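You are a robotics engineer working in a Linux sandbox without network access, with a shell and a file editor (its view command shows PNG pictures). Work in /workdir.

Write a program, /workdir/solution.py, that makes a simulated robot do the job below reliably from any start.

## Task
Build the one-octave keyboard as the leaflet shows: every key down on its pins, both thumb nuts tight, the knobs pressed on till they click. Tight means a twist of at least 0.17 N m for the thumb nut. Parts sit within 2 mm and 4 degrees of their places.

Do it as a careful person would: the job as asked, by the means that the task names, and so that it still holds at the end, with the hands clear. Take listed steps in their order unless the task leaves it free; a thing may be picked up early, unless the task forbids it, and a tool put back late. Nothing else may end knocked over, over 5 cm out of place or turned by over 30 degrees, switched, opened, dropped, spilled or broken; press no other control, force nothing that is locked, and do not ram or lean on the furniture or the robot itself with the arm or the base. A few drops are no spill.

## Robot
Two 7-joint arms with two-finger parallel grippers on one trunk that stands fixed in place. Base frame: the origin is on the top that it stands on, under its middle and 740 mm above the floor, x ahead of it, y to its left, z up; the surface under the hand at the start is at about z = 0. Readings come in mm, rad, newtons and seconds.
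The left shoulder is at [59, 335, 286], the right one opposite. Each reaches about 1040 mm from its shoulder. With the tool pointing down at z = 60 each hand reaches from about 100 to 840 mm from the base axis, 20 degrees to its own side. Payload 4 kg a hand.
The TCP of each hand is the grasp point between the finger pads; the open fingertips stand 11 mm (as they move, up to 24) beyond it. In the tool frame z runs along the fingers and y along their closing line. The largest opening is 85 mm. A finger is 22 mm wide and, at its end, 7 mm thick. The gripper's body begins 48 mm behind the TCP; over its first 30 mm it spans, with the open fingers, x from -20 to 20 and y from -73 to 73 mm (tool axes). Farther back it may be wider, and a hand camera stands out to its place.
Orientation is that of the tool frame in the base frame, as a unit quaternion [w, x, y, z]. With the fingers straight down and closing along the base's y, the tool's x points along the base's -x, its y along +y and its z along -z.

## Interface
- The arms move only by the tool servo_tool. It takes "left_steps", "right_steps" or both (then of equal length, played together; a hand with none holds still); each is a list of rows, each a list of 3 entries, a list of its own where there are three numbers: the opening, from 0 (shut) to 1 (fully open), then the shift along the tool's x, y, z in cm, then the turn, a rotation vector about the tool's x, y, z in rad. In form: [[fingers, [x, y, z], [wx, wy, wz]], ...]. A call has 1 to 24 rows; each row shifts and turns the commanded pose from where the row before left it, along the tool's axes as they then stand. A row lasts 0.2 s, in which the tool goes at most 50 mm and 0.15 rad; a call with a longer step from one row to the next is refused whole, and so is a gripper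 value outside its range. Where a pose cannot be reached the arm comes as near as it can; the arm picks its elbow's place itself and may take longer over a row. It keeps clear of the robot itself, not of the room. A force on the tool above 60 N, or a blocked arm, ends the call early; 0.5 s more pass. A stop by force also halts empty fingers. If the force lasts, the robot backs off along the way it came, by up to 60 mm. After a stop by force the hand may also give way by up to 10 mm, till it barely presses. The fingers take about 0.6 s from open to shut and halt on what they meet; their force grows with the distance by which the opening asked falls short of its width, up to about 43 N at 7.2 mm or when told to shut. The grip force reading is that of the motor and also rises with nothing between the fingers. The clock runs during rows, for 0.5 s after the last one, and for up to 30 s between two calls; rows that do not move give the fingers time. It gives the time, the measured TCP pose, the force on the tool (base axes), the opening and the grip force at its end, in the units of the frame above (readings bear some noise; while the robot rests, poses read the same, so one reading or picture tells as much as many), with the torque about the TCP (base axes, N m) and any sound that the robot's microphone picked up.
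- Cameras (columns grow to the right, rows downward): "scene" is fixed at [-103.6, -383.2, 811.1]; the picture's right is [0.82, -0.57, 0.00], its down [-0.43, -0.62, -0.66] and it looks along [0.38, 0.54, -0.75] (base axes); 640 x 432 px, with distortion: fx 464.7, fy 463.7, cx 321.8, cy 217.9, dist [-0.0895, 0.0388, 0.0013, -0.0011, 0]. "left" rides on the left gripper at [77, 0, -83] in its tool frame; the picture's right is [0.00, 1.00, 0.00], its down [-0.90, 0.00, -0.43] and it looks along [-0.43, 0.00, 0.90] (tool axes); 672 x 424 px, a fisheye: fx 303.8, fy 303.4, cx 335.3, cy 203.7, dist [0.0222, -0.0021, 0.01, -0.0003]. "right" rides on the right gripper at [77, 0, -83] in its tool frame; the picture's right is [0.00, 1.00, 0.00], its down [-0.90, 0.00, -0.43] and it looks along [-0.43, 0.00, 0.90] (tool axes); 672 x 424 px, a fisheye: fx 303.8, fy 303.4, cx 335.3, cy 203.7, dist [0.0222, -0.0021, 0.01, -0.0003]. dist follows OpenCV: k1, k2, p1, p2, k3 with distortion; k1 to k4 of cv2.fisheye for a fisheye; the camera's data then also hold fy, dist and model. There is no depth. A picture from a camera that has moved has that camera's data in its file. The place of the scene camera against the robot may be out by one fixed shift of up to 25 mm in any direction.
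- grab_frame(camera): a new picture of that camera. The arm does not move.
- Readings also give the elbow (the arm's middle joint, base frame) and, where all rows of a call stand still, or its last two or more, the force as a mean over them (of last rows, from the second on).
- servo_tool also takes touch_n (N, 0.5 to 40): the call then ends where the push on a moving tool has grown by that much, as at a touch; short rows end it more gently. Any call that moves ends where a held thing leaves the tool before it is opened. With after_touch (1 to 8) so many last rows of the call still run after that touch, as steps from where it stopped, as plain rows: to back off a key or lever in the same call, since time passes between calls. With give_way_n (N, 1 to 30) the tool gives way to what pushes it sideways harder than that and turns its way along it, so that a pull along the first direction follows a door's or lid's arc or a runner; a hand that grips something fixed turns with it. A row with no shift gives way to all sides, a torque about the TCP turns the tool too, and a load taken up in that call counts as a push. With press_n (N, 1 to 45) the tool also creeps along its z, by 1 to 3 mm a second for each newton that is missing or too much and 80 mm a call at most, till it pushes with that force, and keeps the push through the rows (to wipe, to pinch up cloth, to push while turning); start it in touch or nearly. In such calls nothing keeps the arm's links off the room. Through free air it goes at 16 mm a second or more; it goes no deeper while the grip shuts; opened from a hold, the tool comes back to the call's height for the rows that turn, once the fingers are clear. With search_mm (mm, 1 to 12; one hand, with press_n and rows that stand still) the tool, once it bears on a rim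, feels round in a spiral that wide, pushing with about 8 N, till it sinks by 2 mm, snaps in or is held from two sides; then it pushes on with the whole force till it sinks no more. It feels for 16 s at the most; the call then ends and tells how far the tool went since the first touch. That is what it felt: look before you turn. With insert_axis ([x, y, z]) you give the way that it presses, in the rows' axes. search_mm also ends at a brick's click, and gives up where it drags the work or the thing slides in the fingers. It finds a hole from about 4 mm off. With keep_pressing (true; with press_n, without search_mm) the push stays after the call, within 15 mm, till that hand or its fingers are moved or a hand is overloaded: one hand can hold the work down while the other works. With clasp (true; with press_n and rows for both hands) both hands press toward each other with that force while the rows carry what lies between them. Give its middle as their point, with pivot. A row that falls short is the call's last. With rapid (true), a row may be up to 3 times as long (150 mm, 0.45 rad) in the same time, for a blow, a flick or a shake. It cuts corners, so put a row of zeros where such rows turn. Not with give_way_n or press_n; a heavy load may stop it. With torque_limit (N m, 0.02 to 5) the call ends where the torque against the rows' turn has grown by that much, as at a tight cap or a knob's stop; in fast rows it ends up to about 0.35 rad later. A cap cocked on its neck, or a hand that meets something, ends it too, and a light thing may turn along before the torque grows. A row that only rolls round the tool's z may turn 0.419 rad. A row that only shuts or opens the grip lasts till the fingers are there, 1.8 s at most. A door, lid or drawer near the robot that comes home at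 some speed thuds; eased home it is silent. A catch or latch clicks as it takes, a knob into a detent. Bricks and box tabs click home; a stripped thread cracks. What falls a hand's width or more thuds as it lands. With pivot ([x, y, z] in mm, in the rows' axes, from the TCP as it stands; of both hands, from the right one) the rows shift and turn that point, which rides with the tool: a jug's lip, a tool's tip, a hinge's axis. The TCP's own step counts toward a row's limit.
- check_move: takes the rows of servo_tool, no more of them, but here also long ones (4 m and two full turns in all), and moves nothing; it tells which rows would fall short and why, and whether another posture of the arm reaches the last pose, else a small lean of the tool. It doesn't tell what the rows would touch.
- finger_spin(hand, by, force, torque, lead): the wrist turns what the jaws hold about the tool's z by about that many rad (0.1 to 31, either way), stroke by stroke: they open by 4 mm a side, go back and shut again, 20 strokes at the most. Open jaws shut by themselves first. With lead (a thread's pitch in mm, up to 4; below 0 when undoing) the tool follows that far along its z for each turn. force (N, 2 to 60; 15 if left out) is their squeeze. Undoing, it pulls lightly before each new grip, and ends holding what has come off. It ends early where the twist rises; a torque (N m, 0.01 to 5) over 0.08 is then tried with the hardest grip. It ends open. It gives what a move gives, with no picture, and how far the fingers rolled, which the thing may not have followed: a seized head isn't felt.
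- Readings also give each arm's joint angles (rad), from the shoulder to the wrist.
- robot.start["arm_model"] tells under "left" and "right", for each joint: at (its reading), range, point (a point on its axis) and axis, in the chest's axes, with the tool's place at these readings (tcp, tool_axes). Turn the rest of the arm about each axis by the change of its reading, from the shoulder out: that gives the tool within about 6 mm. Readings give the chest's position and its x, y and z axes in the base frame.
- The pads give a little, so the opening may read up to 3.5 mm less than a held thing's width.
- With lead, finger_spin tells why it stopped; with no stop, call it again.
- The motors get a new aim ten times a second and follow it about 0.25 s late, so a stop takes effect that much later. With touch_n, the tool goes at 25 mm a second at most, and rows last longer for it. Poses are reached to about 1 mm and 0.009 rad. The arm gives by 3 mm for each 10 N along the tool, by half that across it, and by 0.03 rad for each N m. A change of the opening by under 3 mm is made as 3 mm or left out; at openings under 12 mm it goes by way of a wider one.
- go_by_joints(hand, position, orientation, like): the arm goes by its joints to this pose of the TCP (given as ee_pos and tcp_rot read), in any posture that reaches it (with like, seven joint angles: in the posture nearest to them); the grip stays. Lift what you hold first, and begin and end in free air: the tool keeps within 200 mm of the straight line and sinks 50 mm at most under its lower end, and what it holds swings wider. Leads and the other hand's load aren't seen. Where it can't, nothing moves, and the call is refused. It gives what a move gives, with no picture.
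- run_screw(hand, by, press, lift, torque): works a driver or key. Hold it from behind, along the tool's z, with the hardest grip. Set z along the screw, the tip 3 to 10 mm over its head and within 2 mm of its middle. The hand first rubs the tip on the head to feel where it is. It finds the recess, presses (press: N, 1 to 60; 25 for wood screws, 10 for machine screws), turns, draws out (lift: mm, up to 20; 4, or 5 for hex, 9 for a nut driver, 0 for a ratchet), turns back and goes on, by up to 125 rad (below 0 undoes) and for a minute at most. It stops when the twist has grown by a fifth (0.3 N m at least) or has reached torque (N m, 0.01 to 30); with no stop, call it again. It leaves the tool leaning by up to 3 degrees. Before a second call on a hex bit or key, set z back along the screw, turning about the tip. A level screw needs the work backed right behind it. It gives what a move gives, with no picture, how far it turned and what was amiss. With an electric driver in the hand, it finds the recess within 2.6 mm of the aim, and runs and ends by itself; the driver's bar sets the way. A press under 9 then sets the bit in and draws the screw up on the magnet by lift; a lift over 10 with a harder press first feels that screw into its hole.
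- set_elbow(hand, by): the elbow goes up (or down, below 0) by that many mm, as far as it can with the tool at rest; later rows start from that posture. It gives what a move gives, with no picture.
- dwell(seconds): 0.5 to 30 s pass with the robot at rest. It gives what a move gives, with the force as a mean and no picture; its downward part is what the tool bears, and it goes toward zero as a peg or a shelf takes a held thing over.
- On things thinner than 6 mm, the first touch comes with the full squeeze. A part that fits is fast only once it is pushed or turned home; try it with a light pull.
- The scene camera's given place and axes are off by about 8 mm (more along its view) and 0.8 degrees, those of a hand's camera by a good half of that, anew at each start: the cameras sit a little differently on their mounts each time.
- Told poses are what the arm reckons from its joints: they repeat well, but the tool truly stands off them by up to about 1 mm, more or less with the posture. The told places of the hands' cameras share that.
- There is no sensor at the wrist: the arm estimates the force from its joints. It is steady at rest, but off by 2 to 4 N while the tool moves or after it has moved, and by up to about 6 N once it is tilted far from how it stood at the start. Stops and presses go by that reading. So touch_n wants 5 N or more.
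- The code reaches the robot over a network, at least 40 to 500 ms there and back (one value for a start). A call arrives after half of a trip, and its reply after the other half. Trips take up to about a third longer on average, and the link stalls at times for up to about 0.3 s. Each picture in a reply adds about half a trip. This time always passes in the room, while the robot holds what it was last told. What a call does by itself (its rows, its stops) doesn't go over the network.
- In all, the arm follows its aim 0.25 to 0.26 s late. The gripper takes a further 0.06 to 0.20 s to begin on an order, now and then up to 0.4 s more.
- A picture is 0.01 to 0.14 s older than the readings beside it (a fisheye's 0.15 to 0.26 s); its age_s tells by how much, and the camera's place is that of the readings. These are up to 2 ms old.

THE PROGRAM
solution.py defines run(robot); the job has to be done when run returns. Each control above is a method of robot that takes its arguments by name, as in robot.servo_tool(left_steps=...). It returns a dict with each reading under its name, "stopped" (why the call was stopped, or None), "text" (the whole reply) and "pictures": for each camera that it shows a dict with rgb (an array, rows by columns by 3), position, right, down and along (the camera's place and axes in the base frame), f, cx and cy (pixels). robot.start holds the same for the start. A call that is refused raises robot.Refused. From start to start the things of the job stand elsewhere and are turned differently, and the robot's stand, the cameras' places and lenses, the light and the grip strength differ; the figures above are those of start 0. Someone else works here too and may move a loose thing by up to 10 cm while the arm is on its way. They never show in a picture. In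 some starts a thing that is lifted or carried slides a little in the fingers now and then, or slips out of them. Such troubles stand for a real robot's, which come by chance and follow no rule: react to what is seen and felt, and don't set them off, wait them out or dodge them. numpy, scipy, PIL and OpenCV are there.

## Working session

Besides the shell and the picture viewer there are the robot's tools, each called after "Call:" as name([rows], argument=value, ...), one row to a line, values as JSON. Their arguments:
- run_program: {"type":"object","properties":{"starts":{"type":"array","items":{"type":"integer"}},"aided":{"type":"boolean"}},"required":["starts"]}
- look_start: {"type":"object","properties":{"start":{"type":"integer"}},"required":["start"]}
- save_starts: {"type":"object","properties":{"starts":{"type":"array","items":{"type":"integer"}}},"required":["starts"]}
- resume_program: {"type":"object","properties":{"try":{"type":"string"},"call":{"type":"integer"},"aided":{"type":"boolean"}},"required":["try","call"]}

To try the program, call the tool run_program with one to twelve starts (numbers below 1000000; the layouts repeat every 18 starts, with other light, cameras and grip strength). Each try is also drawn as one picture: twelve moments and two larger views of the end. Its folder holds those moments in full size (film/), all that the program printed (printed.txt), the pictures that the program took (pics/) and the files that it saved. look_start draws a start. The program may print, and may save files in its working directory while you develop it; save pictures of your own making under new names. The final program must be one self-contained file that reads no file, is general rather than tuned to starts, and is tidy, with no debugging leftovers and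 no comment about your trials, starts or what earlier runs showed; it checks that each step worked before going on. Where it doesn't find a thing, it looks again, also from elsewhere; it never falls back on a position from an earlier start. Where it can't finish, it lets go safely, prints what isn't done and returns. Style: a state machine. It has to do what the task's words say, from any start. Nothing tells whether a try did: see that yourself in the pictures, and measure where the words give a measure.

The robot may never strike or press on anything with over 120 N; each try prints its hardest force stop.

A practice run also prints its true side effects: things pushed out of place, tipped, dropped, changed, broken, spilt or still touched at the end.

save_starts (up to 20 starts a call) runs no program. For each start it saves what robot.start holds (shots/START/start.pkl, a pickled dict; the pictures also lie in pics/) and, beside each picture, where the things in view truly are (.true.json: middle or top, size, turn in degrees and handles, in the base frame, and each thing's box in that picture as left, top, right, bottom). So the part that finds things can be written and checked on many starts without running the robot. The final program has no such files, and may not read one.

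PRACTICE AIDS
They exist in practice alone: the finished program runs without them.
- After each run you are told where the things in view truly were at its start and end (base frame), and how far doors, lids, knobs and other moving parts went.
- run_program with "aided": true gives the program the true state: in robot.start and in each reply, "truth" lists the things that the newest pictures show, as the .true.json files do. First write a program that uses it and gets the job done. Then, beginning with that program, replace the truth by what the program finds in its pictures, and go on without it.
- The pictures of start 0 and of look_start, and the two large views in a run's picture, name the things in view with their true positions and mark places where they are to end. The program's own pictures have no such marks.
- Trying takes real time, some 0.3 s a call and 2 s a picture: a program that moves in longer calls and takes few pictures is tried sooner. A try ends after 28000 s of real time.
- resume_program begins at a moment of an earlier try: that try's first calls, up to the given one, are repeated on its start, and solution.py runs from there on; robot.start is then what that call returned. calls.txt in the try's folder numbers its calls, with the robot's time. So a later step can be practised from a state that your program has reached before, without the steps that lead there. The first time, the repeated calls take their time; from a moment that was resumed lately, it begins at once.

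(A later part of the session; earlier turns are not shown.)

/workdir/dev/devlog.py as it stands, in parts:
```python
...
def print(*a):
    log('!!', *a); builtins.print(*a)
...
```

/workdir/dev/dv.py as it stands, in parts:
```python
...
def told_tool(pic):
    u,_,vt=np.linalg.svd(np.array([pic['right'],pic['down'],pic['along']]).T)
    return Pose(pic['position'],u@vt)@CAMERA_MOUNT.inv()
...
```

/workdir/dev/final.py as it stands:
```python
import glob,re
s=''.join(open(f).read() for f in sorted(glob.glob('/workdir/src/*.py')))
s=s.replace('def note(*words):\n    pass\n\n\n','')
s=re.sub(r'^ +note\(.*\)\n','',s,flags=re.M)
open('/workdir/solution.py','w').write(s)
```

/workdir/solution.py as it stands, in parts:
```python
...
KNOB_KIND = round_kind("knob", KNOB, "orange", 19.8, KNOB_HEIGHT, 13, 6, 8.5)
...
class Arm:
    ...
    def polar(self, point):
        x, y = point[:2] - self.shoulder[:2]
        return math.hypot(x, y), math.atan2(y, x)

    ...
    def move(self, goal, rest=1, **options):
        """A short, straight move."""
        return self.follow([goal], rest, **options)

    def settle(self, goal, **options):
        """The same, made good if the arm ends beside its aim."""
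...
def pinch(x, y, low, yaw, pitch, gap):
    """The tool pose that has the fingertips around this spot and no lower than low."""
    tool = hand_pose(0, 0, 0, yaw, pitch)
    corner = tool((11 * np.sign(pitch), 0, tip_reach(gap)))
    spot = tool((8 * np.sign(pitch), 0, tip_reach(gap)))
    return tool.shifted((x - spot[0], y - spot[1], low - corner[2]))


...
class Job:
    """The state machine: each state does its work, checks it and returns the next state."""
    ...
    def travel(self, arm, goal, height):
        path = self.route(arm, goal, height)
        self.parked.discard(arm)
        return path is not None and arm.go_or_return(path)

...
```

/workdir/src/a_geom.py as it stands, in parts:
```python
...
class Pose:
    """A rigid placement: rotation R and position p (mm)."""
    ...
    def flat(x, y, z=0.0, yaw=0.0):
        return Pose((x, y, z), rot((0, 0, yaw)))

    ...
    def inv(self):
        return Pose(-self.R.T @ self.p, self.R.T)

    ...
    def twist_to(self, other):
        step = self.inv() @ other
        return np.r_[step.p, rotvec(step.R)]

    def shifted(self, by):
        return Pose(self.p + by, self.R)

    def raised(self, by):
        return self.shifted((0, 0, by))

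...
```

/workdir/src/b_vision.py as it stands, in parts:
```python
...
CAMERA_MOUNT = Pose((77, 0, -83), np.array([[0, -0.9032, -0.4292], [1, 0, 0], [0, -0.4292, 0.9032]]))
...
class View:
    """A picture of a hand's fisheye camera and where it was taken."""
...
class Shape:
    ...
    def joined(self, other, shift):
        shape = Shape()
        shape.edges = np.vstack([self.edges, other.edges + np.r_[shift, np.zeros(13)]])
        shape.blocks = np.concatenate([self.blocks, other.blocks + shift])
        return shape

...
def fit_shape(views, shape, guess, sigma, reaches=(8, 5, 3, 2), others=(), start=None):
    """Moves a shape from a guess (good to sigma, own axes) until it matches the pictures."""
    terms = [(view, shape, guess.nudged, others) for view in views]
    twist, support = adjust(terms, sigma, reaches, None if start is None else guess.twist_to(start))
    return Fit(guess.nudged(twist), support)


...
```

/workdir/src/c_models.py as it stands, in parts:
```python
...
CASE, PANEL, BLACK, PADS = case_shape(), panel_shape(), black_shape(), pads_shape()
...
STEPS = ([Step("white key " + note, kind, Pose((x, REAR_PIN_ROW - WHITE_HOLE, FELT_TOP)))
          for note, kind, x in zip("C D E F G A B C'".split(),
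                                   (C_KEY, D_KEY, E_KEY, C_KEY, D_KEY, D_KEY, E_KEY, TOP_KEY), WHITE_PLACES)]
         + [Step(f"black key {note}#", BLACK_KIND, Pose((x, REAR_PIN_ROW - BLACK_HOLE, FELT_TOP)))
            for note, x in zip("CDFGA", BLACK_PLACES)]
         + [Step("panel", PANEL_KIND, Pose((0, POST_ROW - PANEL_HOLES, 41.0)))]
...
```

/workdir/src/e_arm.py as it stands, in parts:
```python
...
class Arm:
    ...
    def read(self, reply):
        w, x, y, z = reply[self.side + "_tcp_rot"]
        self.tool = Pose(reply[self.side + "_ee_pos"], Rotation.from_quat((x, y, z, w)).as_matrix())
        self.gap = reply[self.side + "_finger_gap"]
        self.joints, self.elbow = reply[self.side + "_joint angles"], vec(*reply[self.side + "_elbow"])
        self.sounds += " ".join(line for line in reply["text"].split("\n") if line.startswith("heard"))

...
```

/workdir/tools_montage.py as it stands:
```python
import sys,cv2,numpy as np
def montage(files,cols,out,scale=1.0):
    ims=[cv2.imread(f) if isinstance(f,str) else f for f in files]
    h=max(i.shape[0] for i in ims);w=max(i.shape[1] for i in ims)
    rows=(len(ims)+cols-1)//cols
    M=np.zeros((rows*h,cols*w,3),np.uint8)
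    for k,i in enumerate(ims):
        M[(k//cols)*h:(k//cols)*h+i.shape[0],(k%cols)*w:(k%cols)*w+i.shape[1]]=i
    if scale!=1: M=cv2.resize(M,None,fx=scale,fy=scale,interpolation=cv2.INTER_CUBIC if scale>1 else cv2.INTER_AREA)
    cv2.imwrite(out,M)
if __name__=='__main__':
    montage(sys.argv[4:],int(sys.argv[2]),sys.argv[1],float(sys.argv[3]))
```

View /workdir/tmp/a.png

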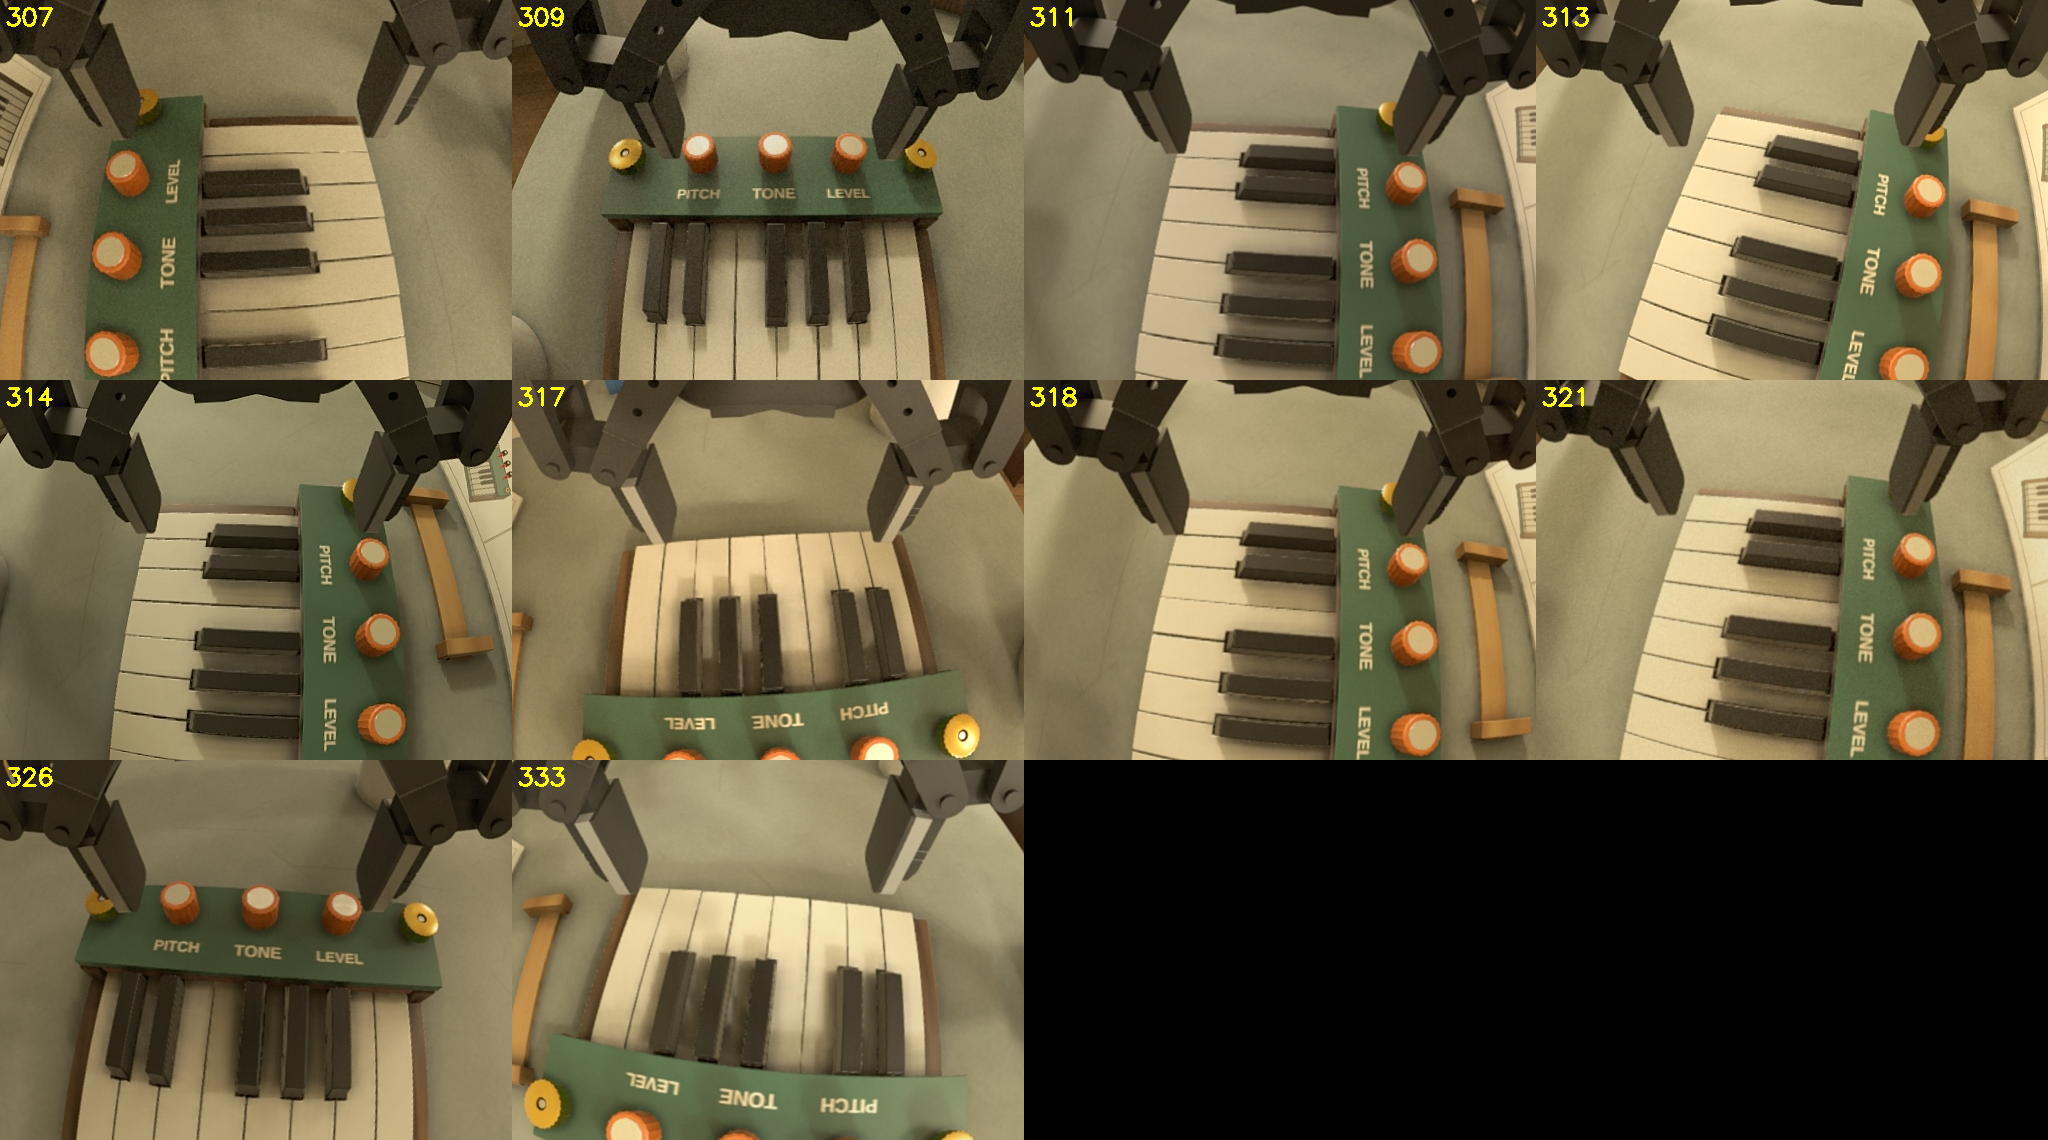

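```bash
cd /workdir; cat > tmp/m2.py <<'EOF'
exec(open('/workdir/dev/dv.py').read())
import json
END={307:(330,80,-90),309:(213,115,5),311:(343,-24,-86),313:(338,34,-92),314:(281,-40,-93),317:(253,-57,-1),318:(280,30,-90),321:(344,-12,-89),326:(348,-478,89),333:(275,-19,-10)}
def load(f):
    j=json.load(open(f[:-3]+'json')); j['rgb']=cv2.imread(f)[:,:,::-1]
    return View(j,told_tool(j),CAMERA_MOUNT,85)
body=CASE
for s in STEPS[:14]: body=body.joined(s.kind.shape,s.seat.p)
for n,(x,y,a) in END.items():
    fs=sorted(glob.glob('/workdir/runs/023_start%d/pics/*.png'%n),key=lambda f:int(f.split('/')[-1].split('_')[0]))[-3:]
    case=Pose.flat(x,y,0,math.radians(a)); V=[load(f) for f in fs]
    for v in V:
        fits=[fit_shape([v],body,case,(8,8,6,.015,.015,.03),(12,9,6,4,3,2,2),start=case.shifted((dx,dy,dz))) for dx in (-5,0,5) for dy in (-5,0,5) for dz in (0,)]
        v.camera=case@max(fits,key=lambda f:f.support).pose.inv()@v.camera
    out=[]
    for s in STEPS[14:]:
        seat=case@s.seat
        f=max((fit_shape(V,s.kind.shape,seat,(1.5,1.5,3,.001,.001,.001),(4,3,2,2),[(body,case)],seat.raised(d)) for d in (0,2,4)),key=lambda f:f.support)
        out.append('%+.1f'%seat.twist_to(f.pose)[2])
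    print(n,'height over seat: nuts',out[:2],'knobs',out[2:],flush=True)
EOF
python tmp/m2.py; python - <<'EOF'
import glob,cv2,numpy as np
rows=[]
for n in (307,311,326):
    d='/workdir/runs/023_start%d'%n
    L=[l.split() for l in open(d+'/calls.txt') if l[0].isdigit()]
    first=[l[3] for l in L].index('finger_spin'); k=sum(l[3]=='grab_frame' for l in L[:first])
    fs=[f for f in sorted(glob.glob(d+'/pics/*.png'),key=lambda f:int(f.split('/')[-1].split('_')[0])) if not f.split('/')[-1].startswith('000')]
    sel=fs[k-(16 if n==307 else 11):k-2]
    rows+= [cv2.putText(cv2.resize(cv2.imread(f)[::-1,::-1],(336,212),interpolation=cv2.INTER_AREA),'%d %s'%(n,f.split('/')[-1][:3]),(3,16),0,.55,(0,255,255),1) for f in sel]
while len(rows)%6: rows.append(0*rows[0])
cv2.imwrite('/workdir/tmp/a.png',np.vstack([np.hstack(rows[i:i+6]) for i in range(0,len(rows),6)]))
EOF
```

```text
307 height over seat: nuts ['-0.1', '-0.6'] knobs ['+1.1', '+0.7', '+0.5']
309 height over seat: nuts ['+0.4', '-0.4'] knobs ['+1.5', '+1.4', '+0.9']
311 height over seat: nuts ['-0.4', '-0.5'] knobs ['+0.8', '+1.2', '+2.6']
313 height over seat: nuts ['-0.2', '-0.6'] knobs ['+0.3', '+0.6', '+0.6']
314 height over seat: nuts ['-0.9', '-1.0'] knobs ['+0.7', '+0.7', '+0.4']
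317 height over seat: nuts ['+0.6', '+0.9'] knobs ['+1.0', '+1.7', '+1.6']
318 height over seat: nuts ['-0.7', '-0.2'] knobs ['+0.1', '+0.2', '+0.4']
321 height over seat: nuts ['-0.2', '-0.6'] knobs ['+0.6', '+0.9', '+1.4']
326 height over seat: nuts ['-0.1', '-1.0'] knobs ['+0.8', '+1.2', '+1.1']
333 height over seat: nuts ['+1.6', '+0.1'] knobs ['+2.2', '+2.2', '+0.5']
```

View /workdir/tmp/a.png

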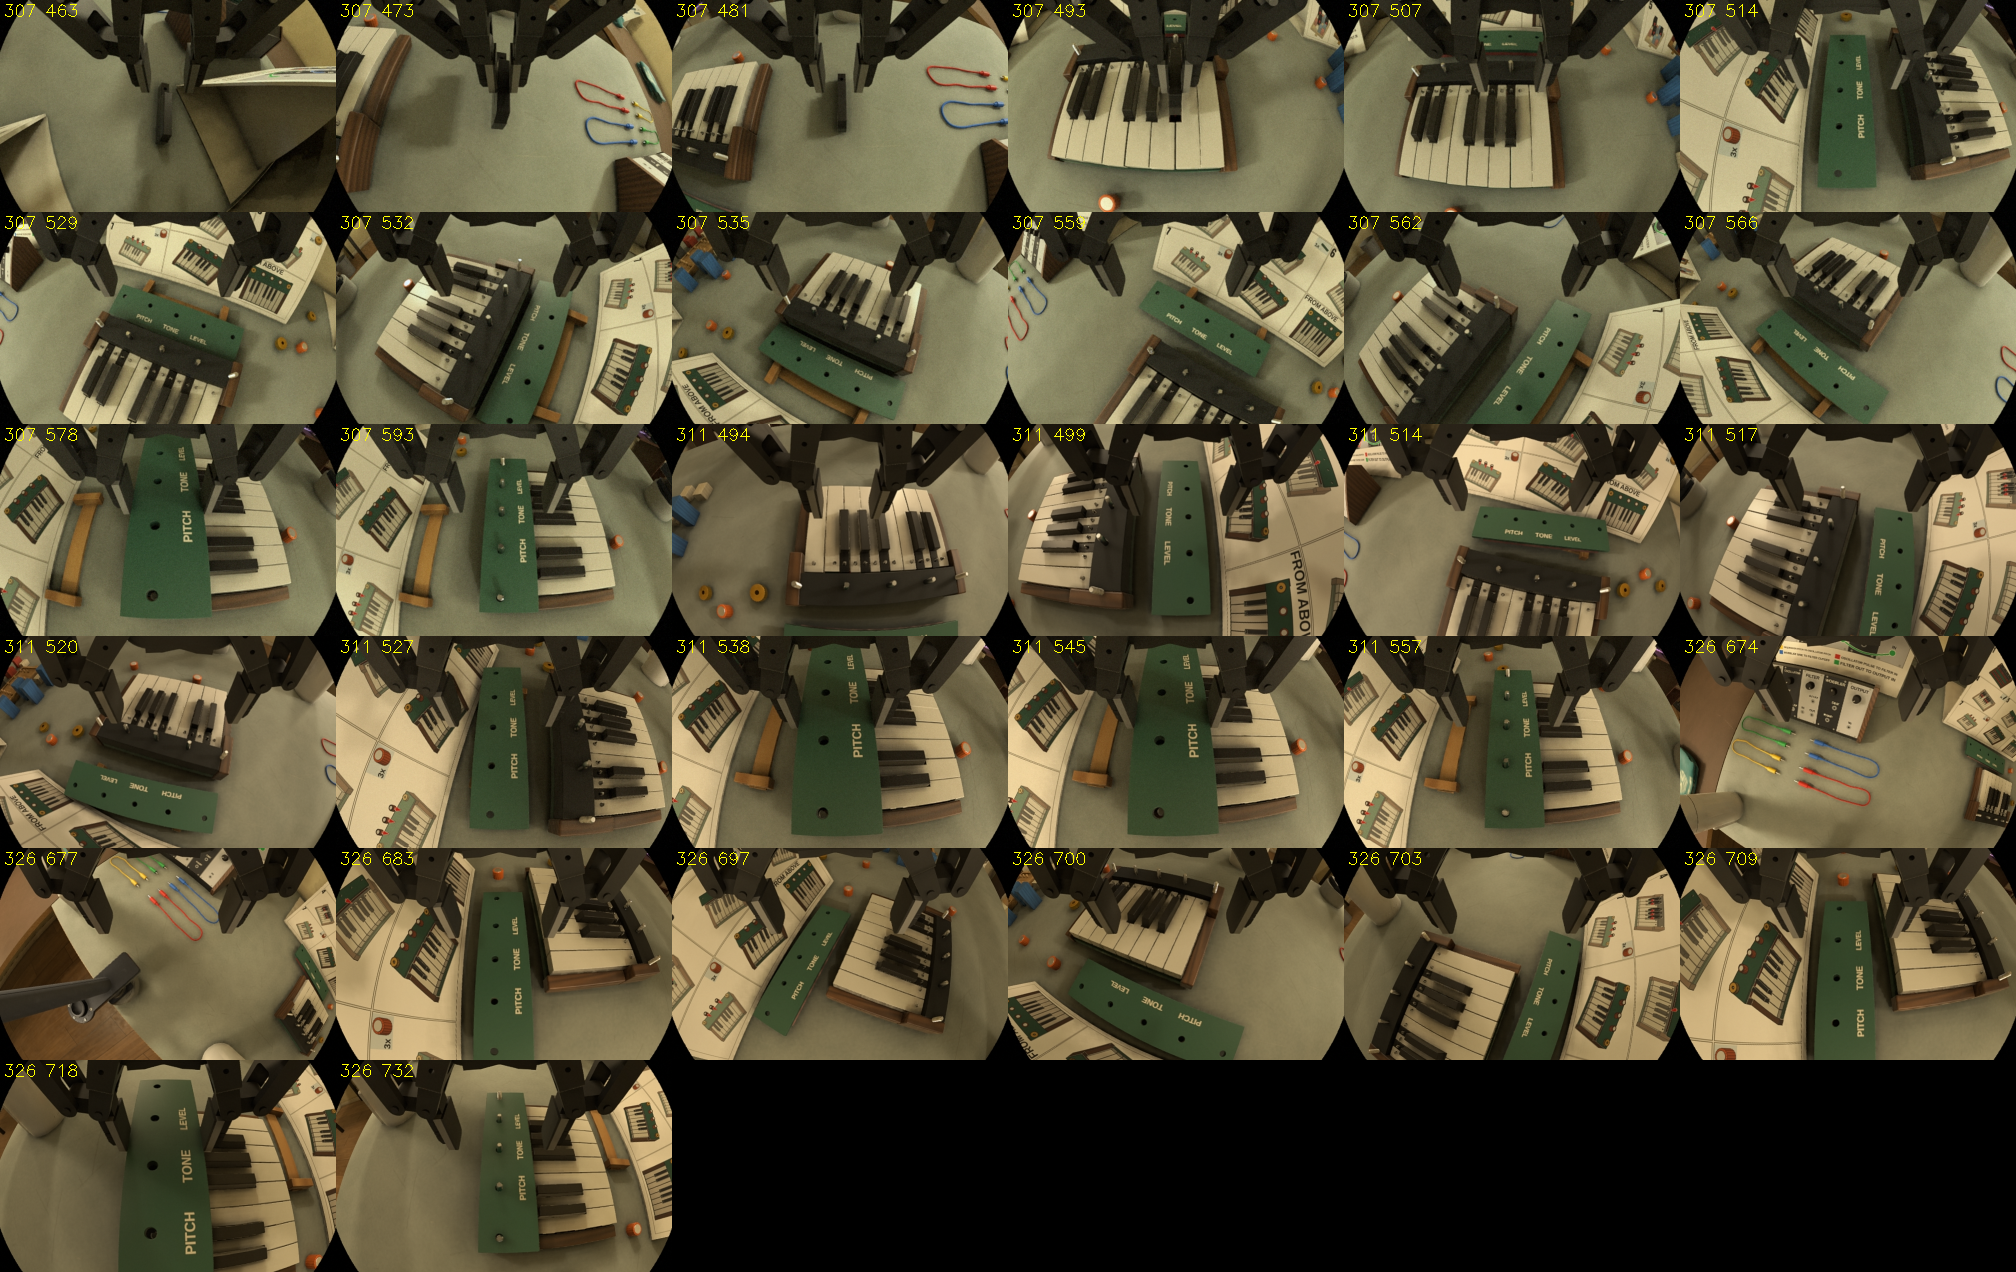

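```bash
cd /workdir; cat > tmp/probe.py <<'EOF'


def run(robot):
    job = Job(robot)
    ends = {311: (343, -24, -86), 333: (275, -19, -10)}
    x, y, a = ends[START]
    job.case = Pose.flat(x, y, 0, math.radians(a))
    for s in STEPS:
        job.built = job.built.joined(s.kind.shape, s.seat.p)
    job.parked = set(job.arms)
    arm = job.arms[ARM]
    arm.opening = 0
    for s in STEPS[14:]:
        seat = job.case @ s.seat
        top = seat(s.kind.top)
        tool = pinch(*top, arm.polar(top)[1] + arm.sign * 1.2, 0, 0)
        print(s.name, 'travel', job.travel(arm, tool.raised(25), 150 if s is STEPS[14] else 0), end=' ')
        arm.settle(tool.raised(8))
        arm.sounds, out = '', []
        for force in (7, 38, 7) if s.kind is KNOB_KIND else (7,):
            arm.move(tool.raised(-8 - force / 2), touch_n=force, stride=1.5)
            out.append('%d N: %+.2f' % (force, arm.tool.p[2] - tool.p[2]))
            arm.move(tool.raised(6))
        print(out, 'sounds:', repr(arm.sounds))
        arm.move(tool.raised(25))
    arm.move(arm.tool.raised(80))
EOF
(cat tmp/solution_023.py tmp/probe.py; echo; echo "START, ARM = 311, 1") > solution.py; tail -1 runs/023_start311/calls.txt; tail -1 runs/023_start333/calls.txt
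```

```text
705 1491.7 s go_by_joints
659 1363.7 s go_by_joints
```

Call:
resume_program(try="023_start311", call=705, aided=true)

```text
start 311: the program ran to its end; ended at 1577 s after 53 calls; force stops 0; side effects: none; picture: runs/024_start311/film.png
truly, at the start (base frame, mm): keyboard case middle [342.0, -24.0, 30.0], turned -86.0 degrees; white piano key middle [325.0, -224.0, 8.0], turned -89.0 degrees; white piano key middle [312.0, 141.0, 8.0], turned -89.0 degrees; white piano key middle [234.0, 295.0, 8.0], turned 108.0 degrees; white piano key middle [224.0, -348.0, 8.0], turned -100.0 degrees; white piano key middle [327.0, -179.0, 8.0], turned -89.0 degrees; white piano key middle [150.0, 72.0, 8.0], turned -160.0 degrees; white piano key middle [196.0, -289.0, 8.0], turned -85.0 degrees; white piano key middle [285.0, 206.0, 8.0], turned -92.0 degrees; black piano key middle [459.0, 123.0, 14.0], turned -93.0 degrees; black piano key middle [432.0, 200.0, 14.0], turned -87.0 degrees; black piano key middle [477.0, 238.0, 14.0], turned 88.0 degrees; black piano key middle [626.0, 289.0, 14.0], turned 131.0 degrees; black piano key middle [399.0, 315.0, 14.0], turned -112.0 degrees; top panel middle [487.0, -22.0, 16.0], turned -90.0 degrees; thumb nut middle [428.0, -181.0, 7.0], turned -42.0 degrees
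truly, at the end (base frame, mm): keyboard case middle [343.0, -24.0, 30.0], turned -86.0 degrees; white piano key middle [319.0, 56.0, 25.0], turned -86.0 degrees; white piano key middle [326.0, -37.0, 25.0], turned -86.0 degrees; white piano key middle [328.0, -84.0, 25.0], turned -86.0 degrees; white piano key middle [324.0, -14.0, 25.0], turned -86.0 degrees; white piano key middle [320.0, 33.0, 25.0], turned -86.0 degrees; white piano key middle [328.0, -60.0, 25.0], turned -86.0 degrees; white piano key middle [323.0, 9.0, 25.0], turned -86.0 degrees; white piano key middle [331.0, -108.0, 25.0], turned -86.0 degrees; black piano key middle [344.0, 46.0, 31.0], turned -86.0 degrees; black piano key middle [345.0, 23.0, 31.0], turned -86.0 degrees; black piano key middle [350.0, -47.0, 31.0], turned -86.0 degrees; black piano key middle [352.0, -71.0, 31.0], turned -86.0 degrees; black piano key middle [348.0, -24.0, 31.0], turned -86.0 degrees; top panel middle [398.0, -20.0, 41.0], turned -86.0 degrees; thumb nut middle [413.0, -115.0, 54.0], turned -66.0 degrees
left thumb nut travel True ['7 N: +0.20'] sounds: ''
right thumb nut travel True ['7 N: +0.10'] sounds: ''
pitch knob travel True ['7 N: +0.40', '38 N: +0.10', '7 N: +0.30'] sounds: ''
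tone knob travel True ['7 N: +0.50', '38 N: +0.40', '7 N: +0.40'] sounds: ''
level knob travel True ['7 N: +0.20', '38 N: +0.30', '7 N: +0.40'] sounds: ''
```

```bash
cd /workdir; (cat tmp/solution_023.py tmp/probe.py; echo; echo "START, ARM = 333, 1") > solution.py; tail -1 solution.py
```

```text
START, ARM = 333, 1
```

Call:
resume_program(try="023_start333", call=659, aided=true)

```text
start 333: the program ran to its end; ended at 1443 s after 52 calls; force stops 0; side effects: none; picture: runs/025_start333/film.png
truly, at the start (base frame, mm): keyboard case middle [275.0, -19.0, 30.0], turned -10.0 degrees; white piano key middle [207.0, -237.0, 8.0], turned -88.0 degrees; white piano key middle [266.0, 130.0, 8.0], turned -102.0 degrees; white piano key middle [486.0, 267.0, 8.0], turned -170.0 degrees; white piano key middle [302.0, -345.0, 8.0], turned -99.0 degrees; white piano key middle [266.0, -180.0, 8.0], turned -90.0 degrees; white piano key middle [420.0, 386.0, 8.0], turned 75.0 degrees; white piano key middle [282.0, -289.0, 8.0], turned -89.0 degrees; white piano key middle [309.0, 187.0, 8.0], turned -90.0 degrees; black piano key middle [436.0, 144.0, 14.0], turned -90.0 degrees; black piano key middle [448.0, 179.0, 14.0], turned -90.0 degrees; black piano key middle [422.0, 249.0, 14.0], turned -163.0 degrees; black piano key middle [154.0, 155.0, 14.0], turned 136.0 degrees; black piano key middle [283.0, 246.0, 14.0], turned -121.0 degrees; top panel middle [459.0, -60.0, 16.0], turned -92.0 degrees; thumb nut middle [531.0, -309.0, 7.0], turned 89.0 degrees
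truly, at the end (base frame, mm): keyboard case middle [275.0, -19.0, 30.0], turned -10.0 degrees; white piano key middle [191.0, -22.0, 25.0], turned -10.0 degrees; white piano key middle [284.0, -38.0, 25.0], turned -10.0 degrees; white piano key middle [330.0, -47.0, 25.0], turned -10.0 degrees; white piano key middle [261.0, -35.0, 25.0], turned -10.0 degrees; white piano key middle [214.0, -27.0, 25.0], turned -10.0 degrees; white piano key middle [307.0, -43.0, 25.0], turned -9.0 degrees; white piano key middle [237.0, -31.0, 25.0], turned -10.0 degrees; white piano key middle [353.0, -51.0, 25.0], turned -10.0 degrees; black piano key middle [230.0, -5.0, 31.0], turned -10.0 degrees; black piano key middle [276.0, -14.0, 31.0], turned -10.0 degrees; black piano key middle [207.0, -2.0, 31.0], turned -10.0 degrees; black piano key middle [322.0, -22.0, 31.0], turned -10.0 degrees; black piano key middle [299.0, -18.0, 31.0], turned -10.0 degrees; top panel middle [284.0, 35.0, 41.0], turned -9.0 degrees; thumb nut middle [192.0, 60.0, 54.0], turned 138.0 degrees
left thumb nut travel True ['7 N: +1.10'] sounds: ''
right thumb nut travel True ['7 N: +1.20'] sounds: ''
pitch knob travel True ['7 N: +1.10', '38 N: +1.20', '7 N: +1.30'] sounds: ''
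tone knob travel True ['7 N: +1.00', '38 N: +1.00', '7 N: +1.20'] sounds: ''
level knob travel True ['7 N: +1.30', '38 N: +1.20', '7 N: +1.30'] sounds: ''
```

```bash
cd /workdir; cp tmp/solution_023.py solution.py; cmp solution.py runs/023_start307/solution.py && echo "solution.py is the tested file"; python -c "import solution; print(callable(solution.run))"; grep -c "truth\|open(\|pickle" solution.py
```

```text
solution.py is the tested file
True
0
```

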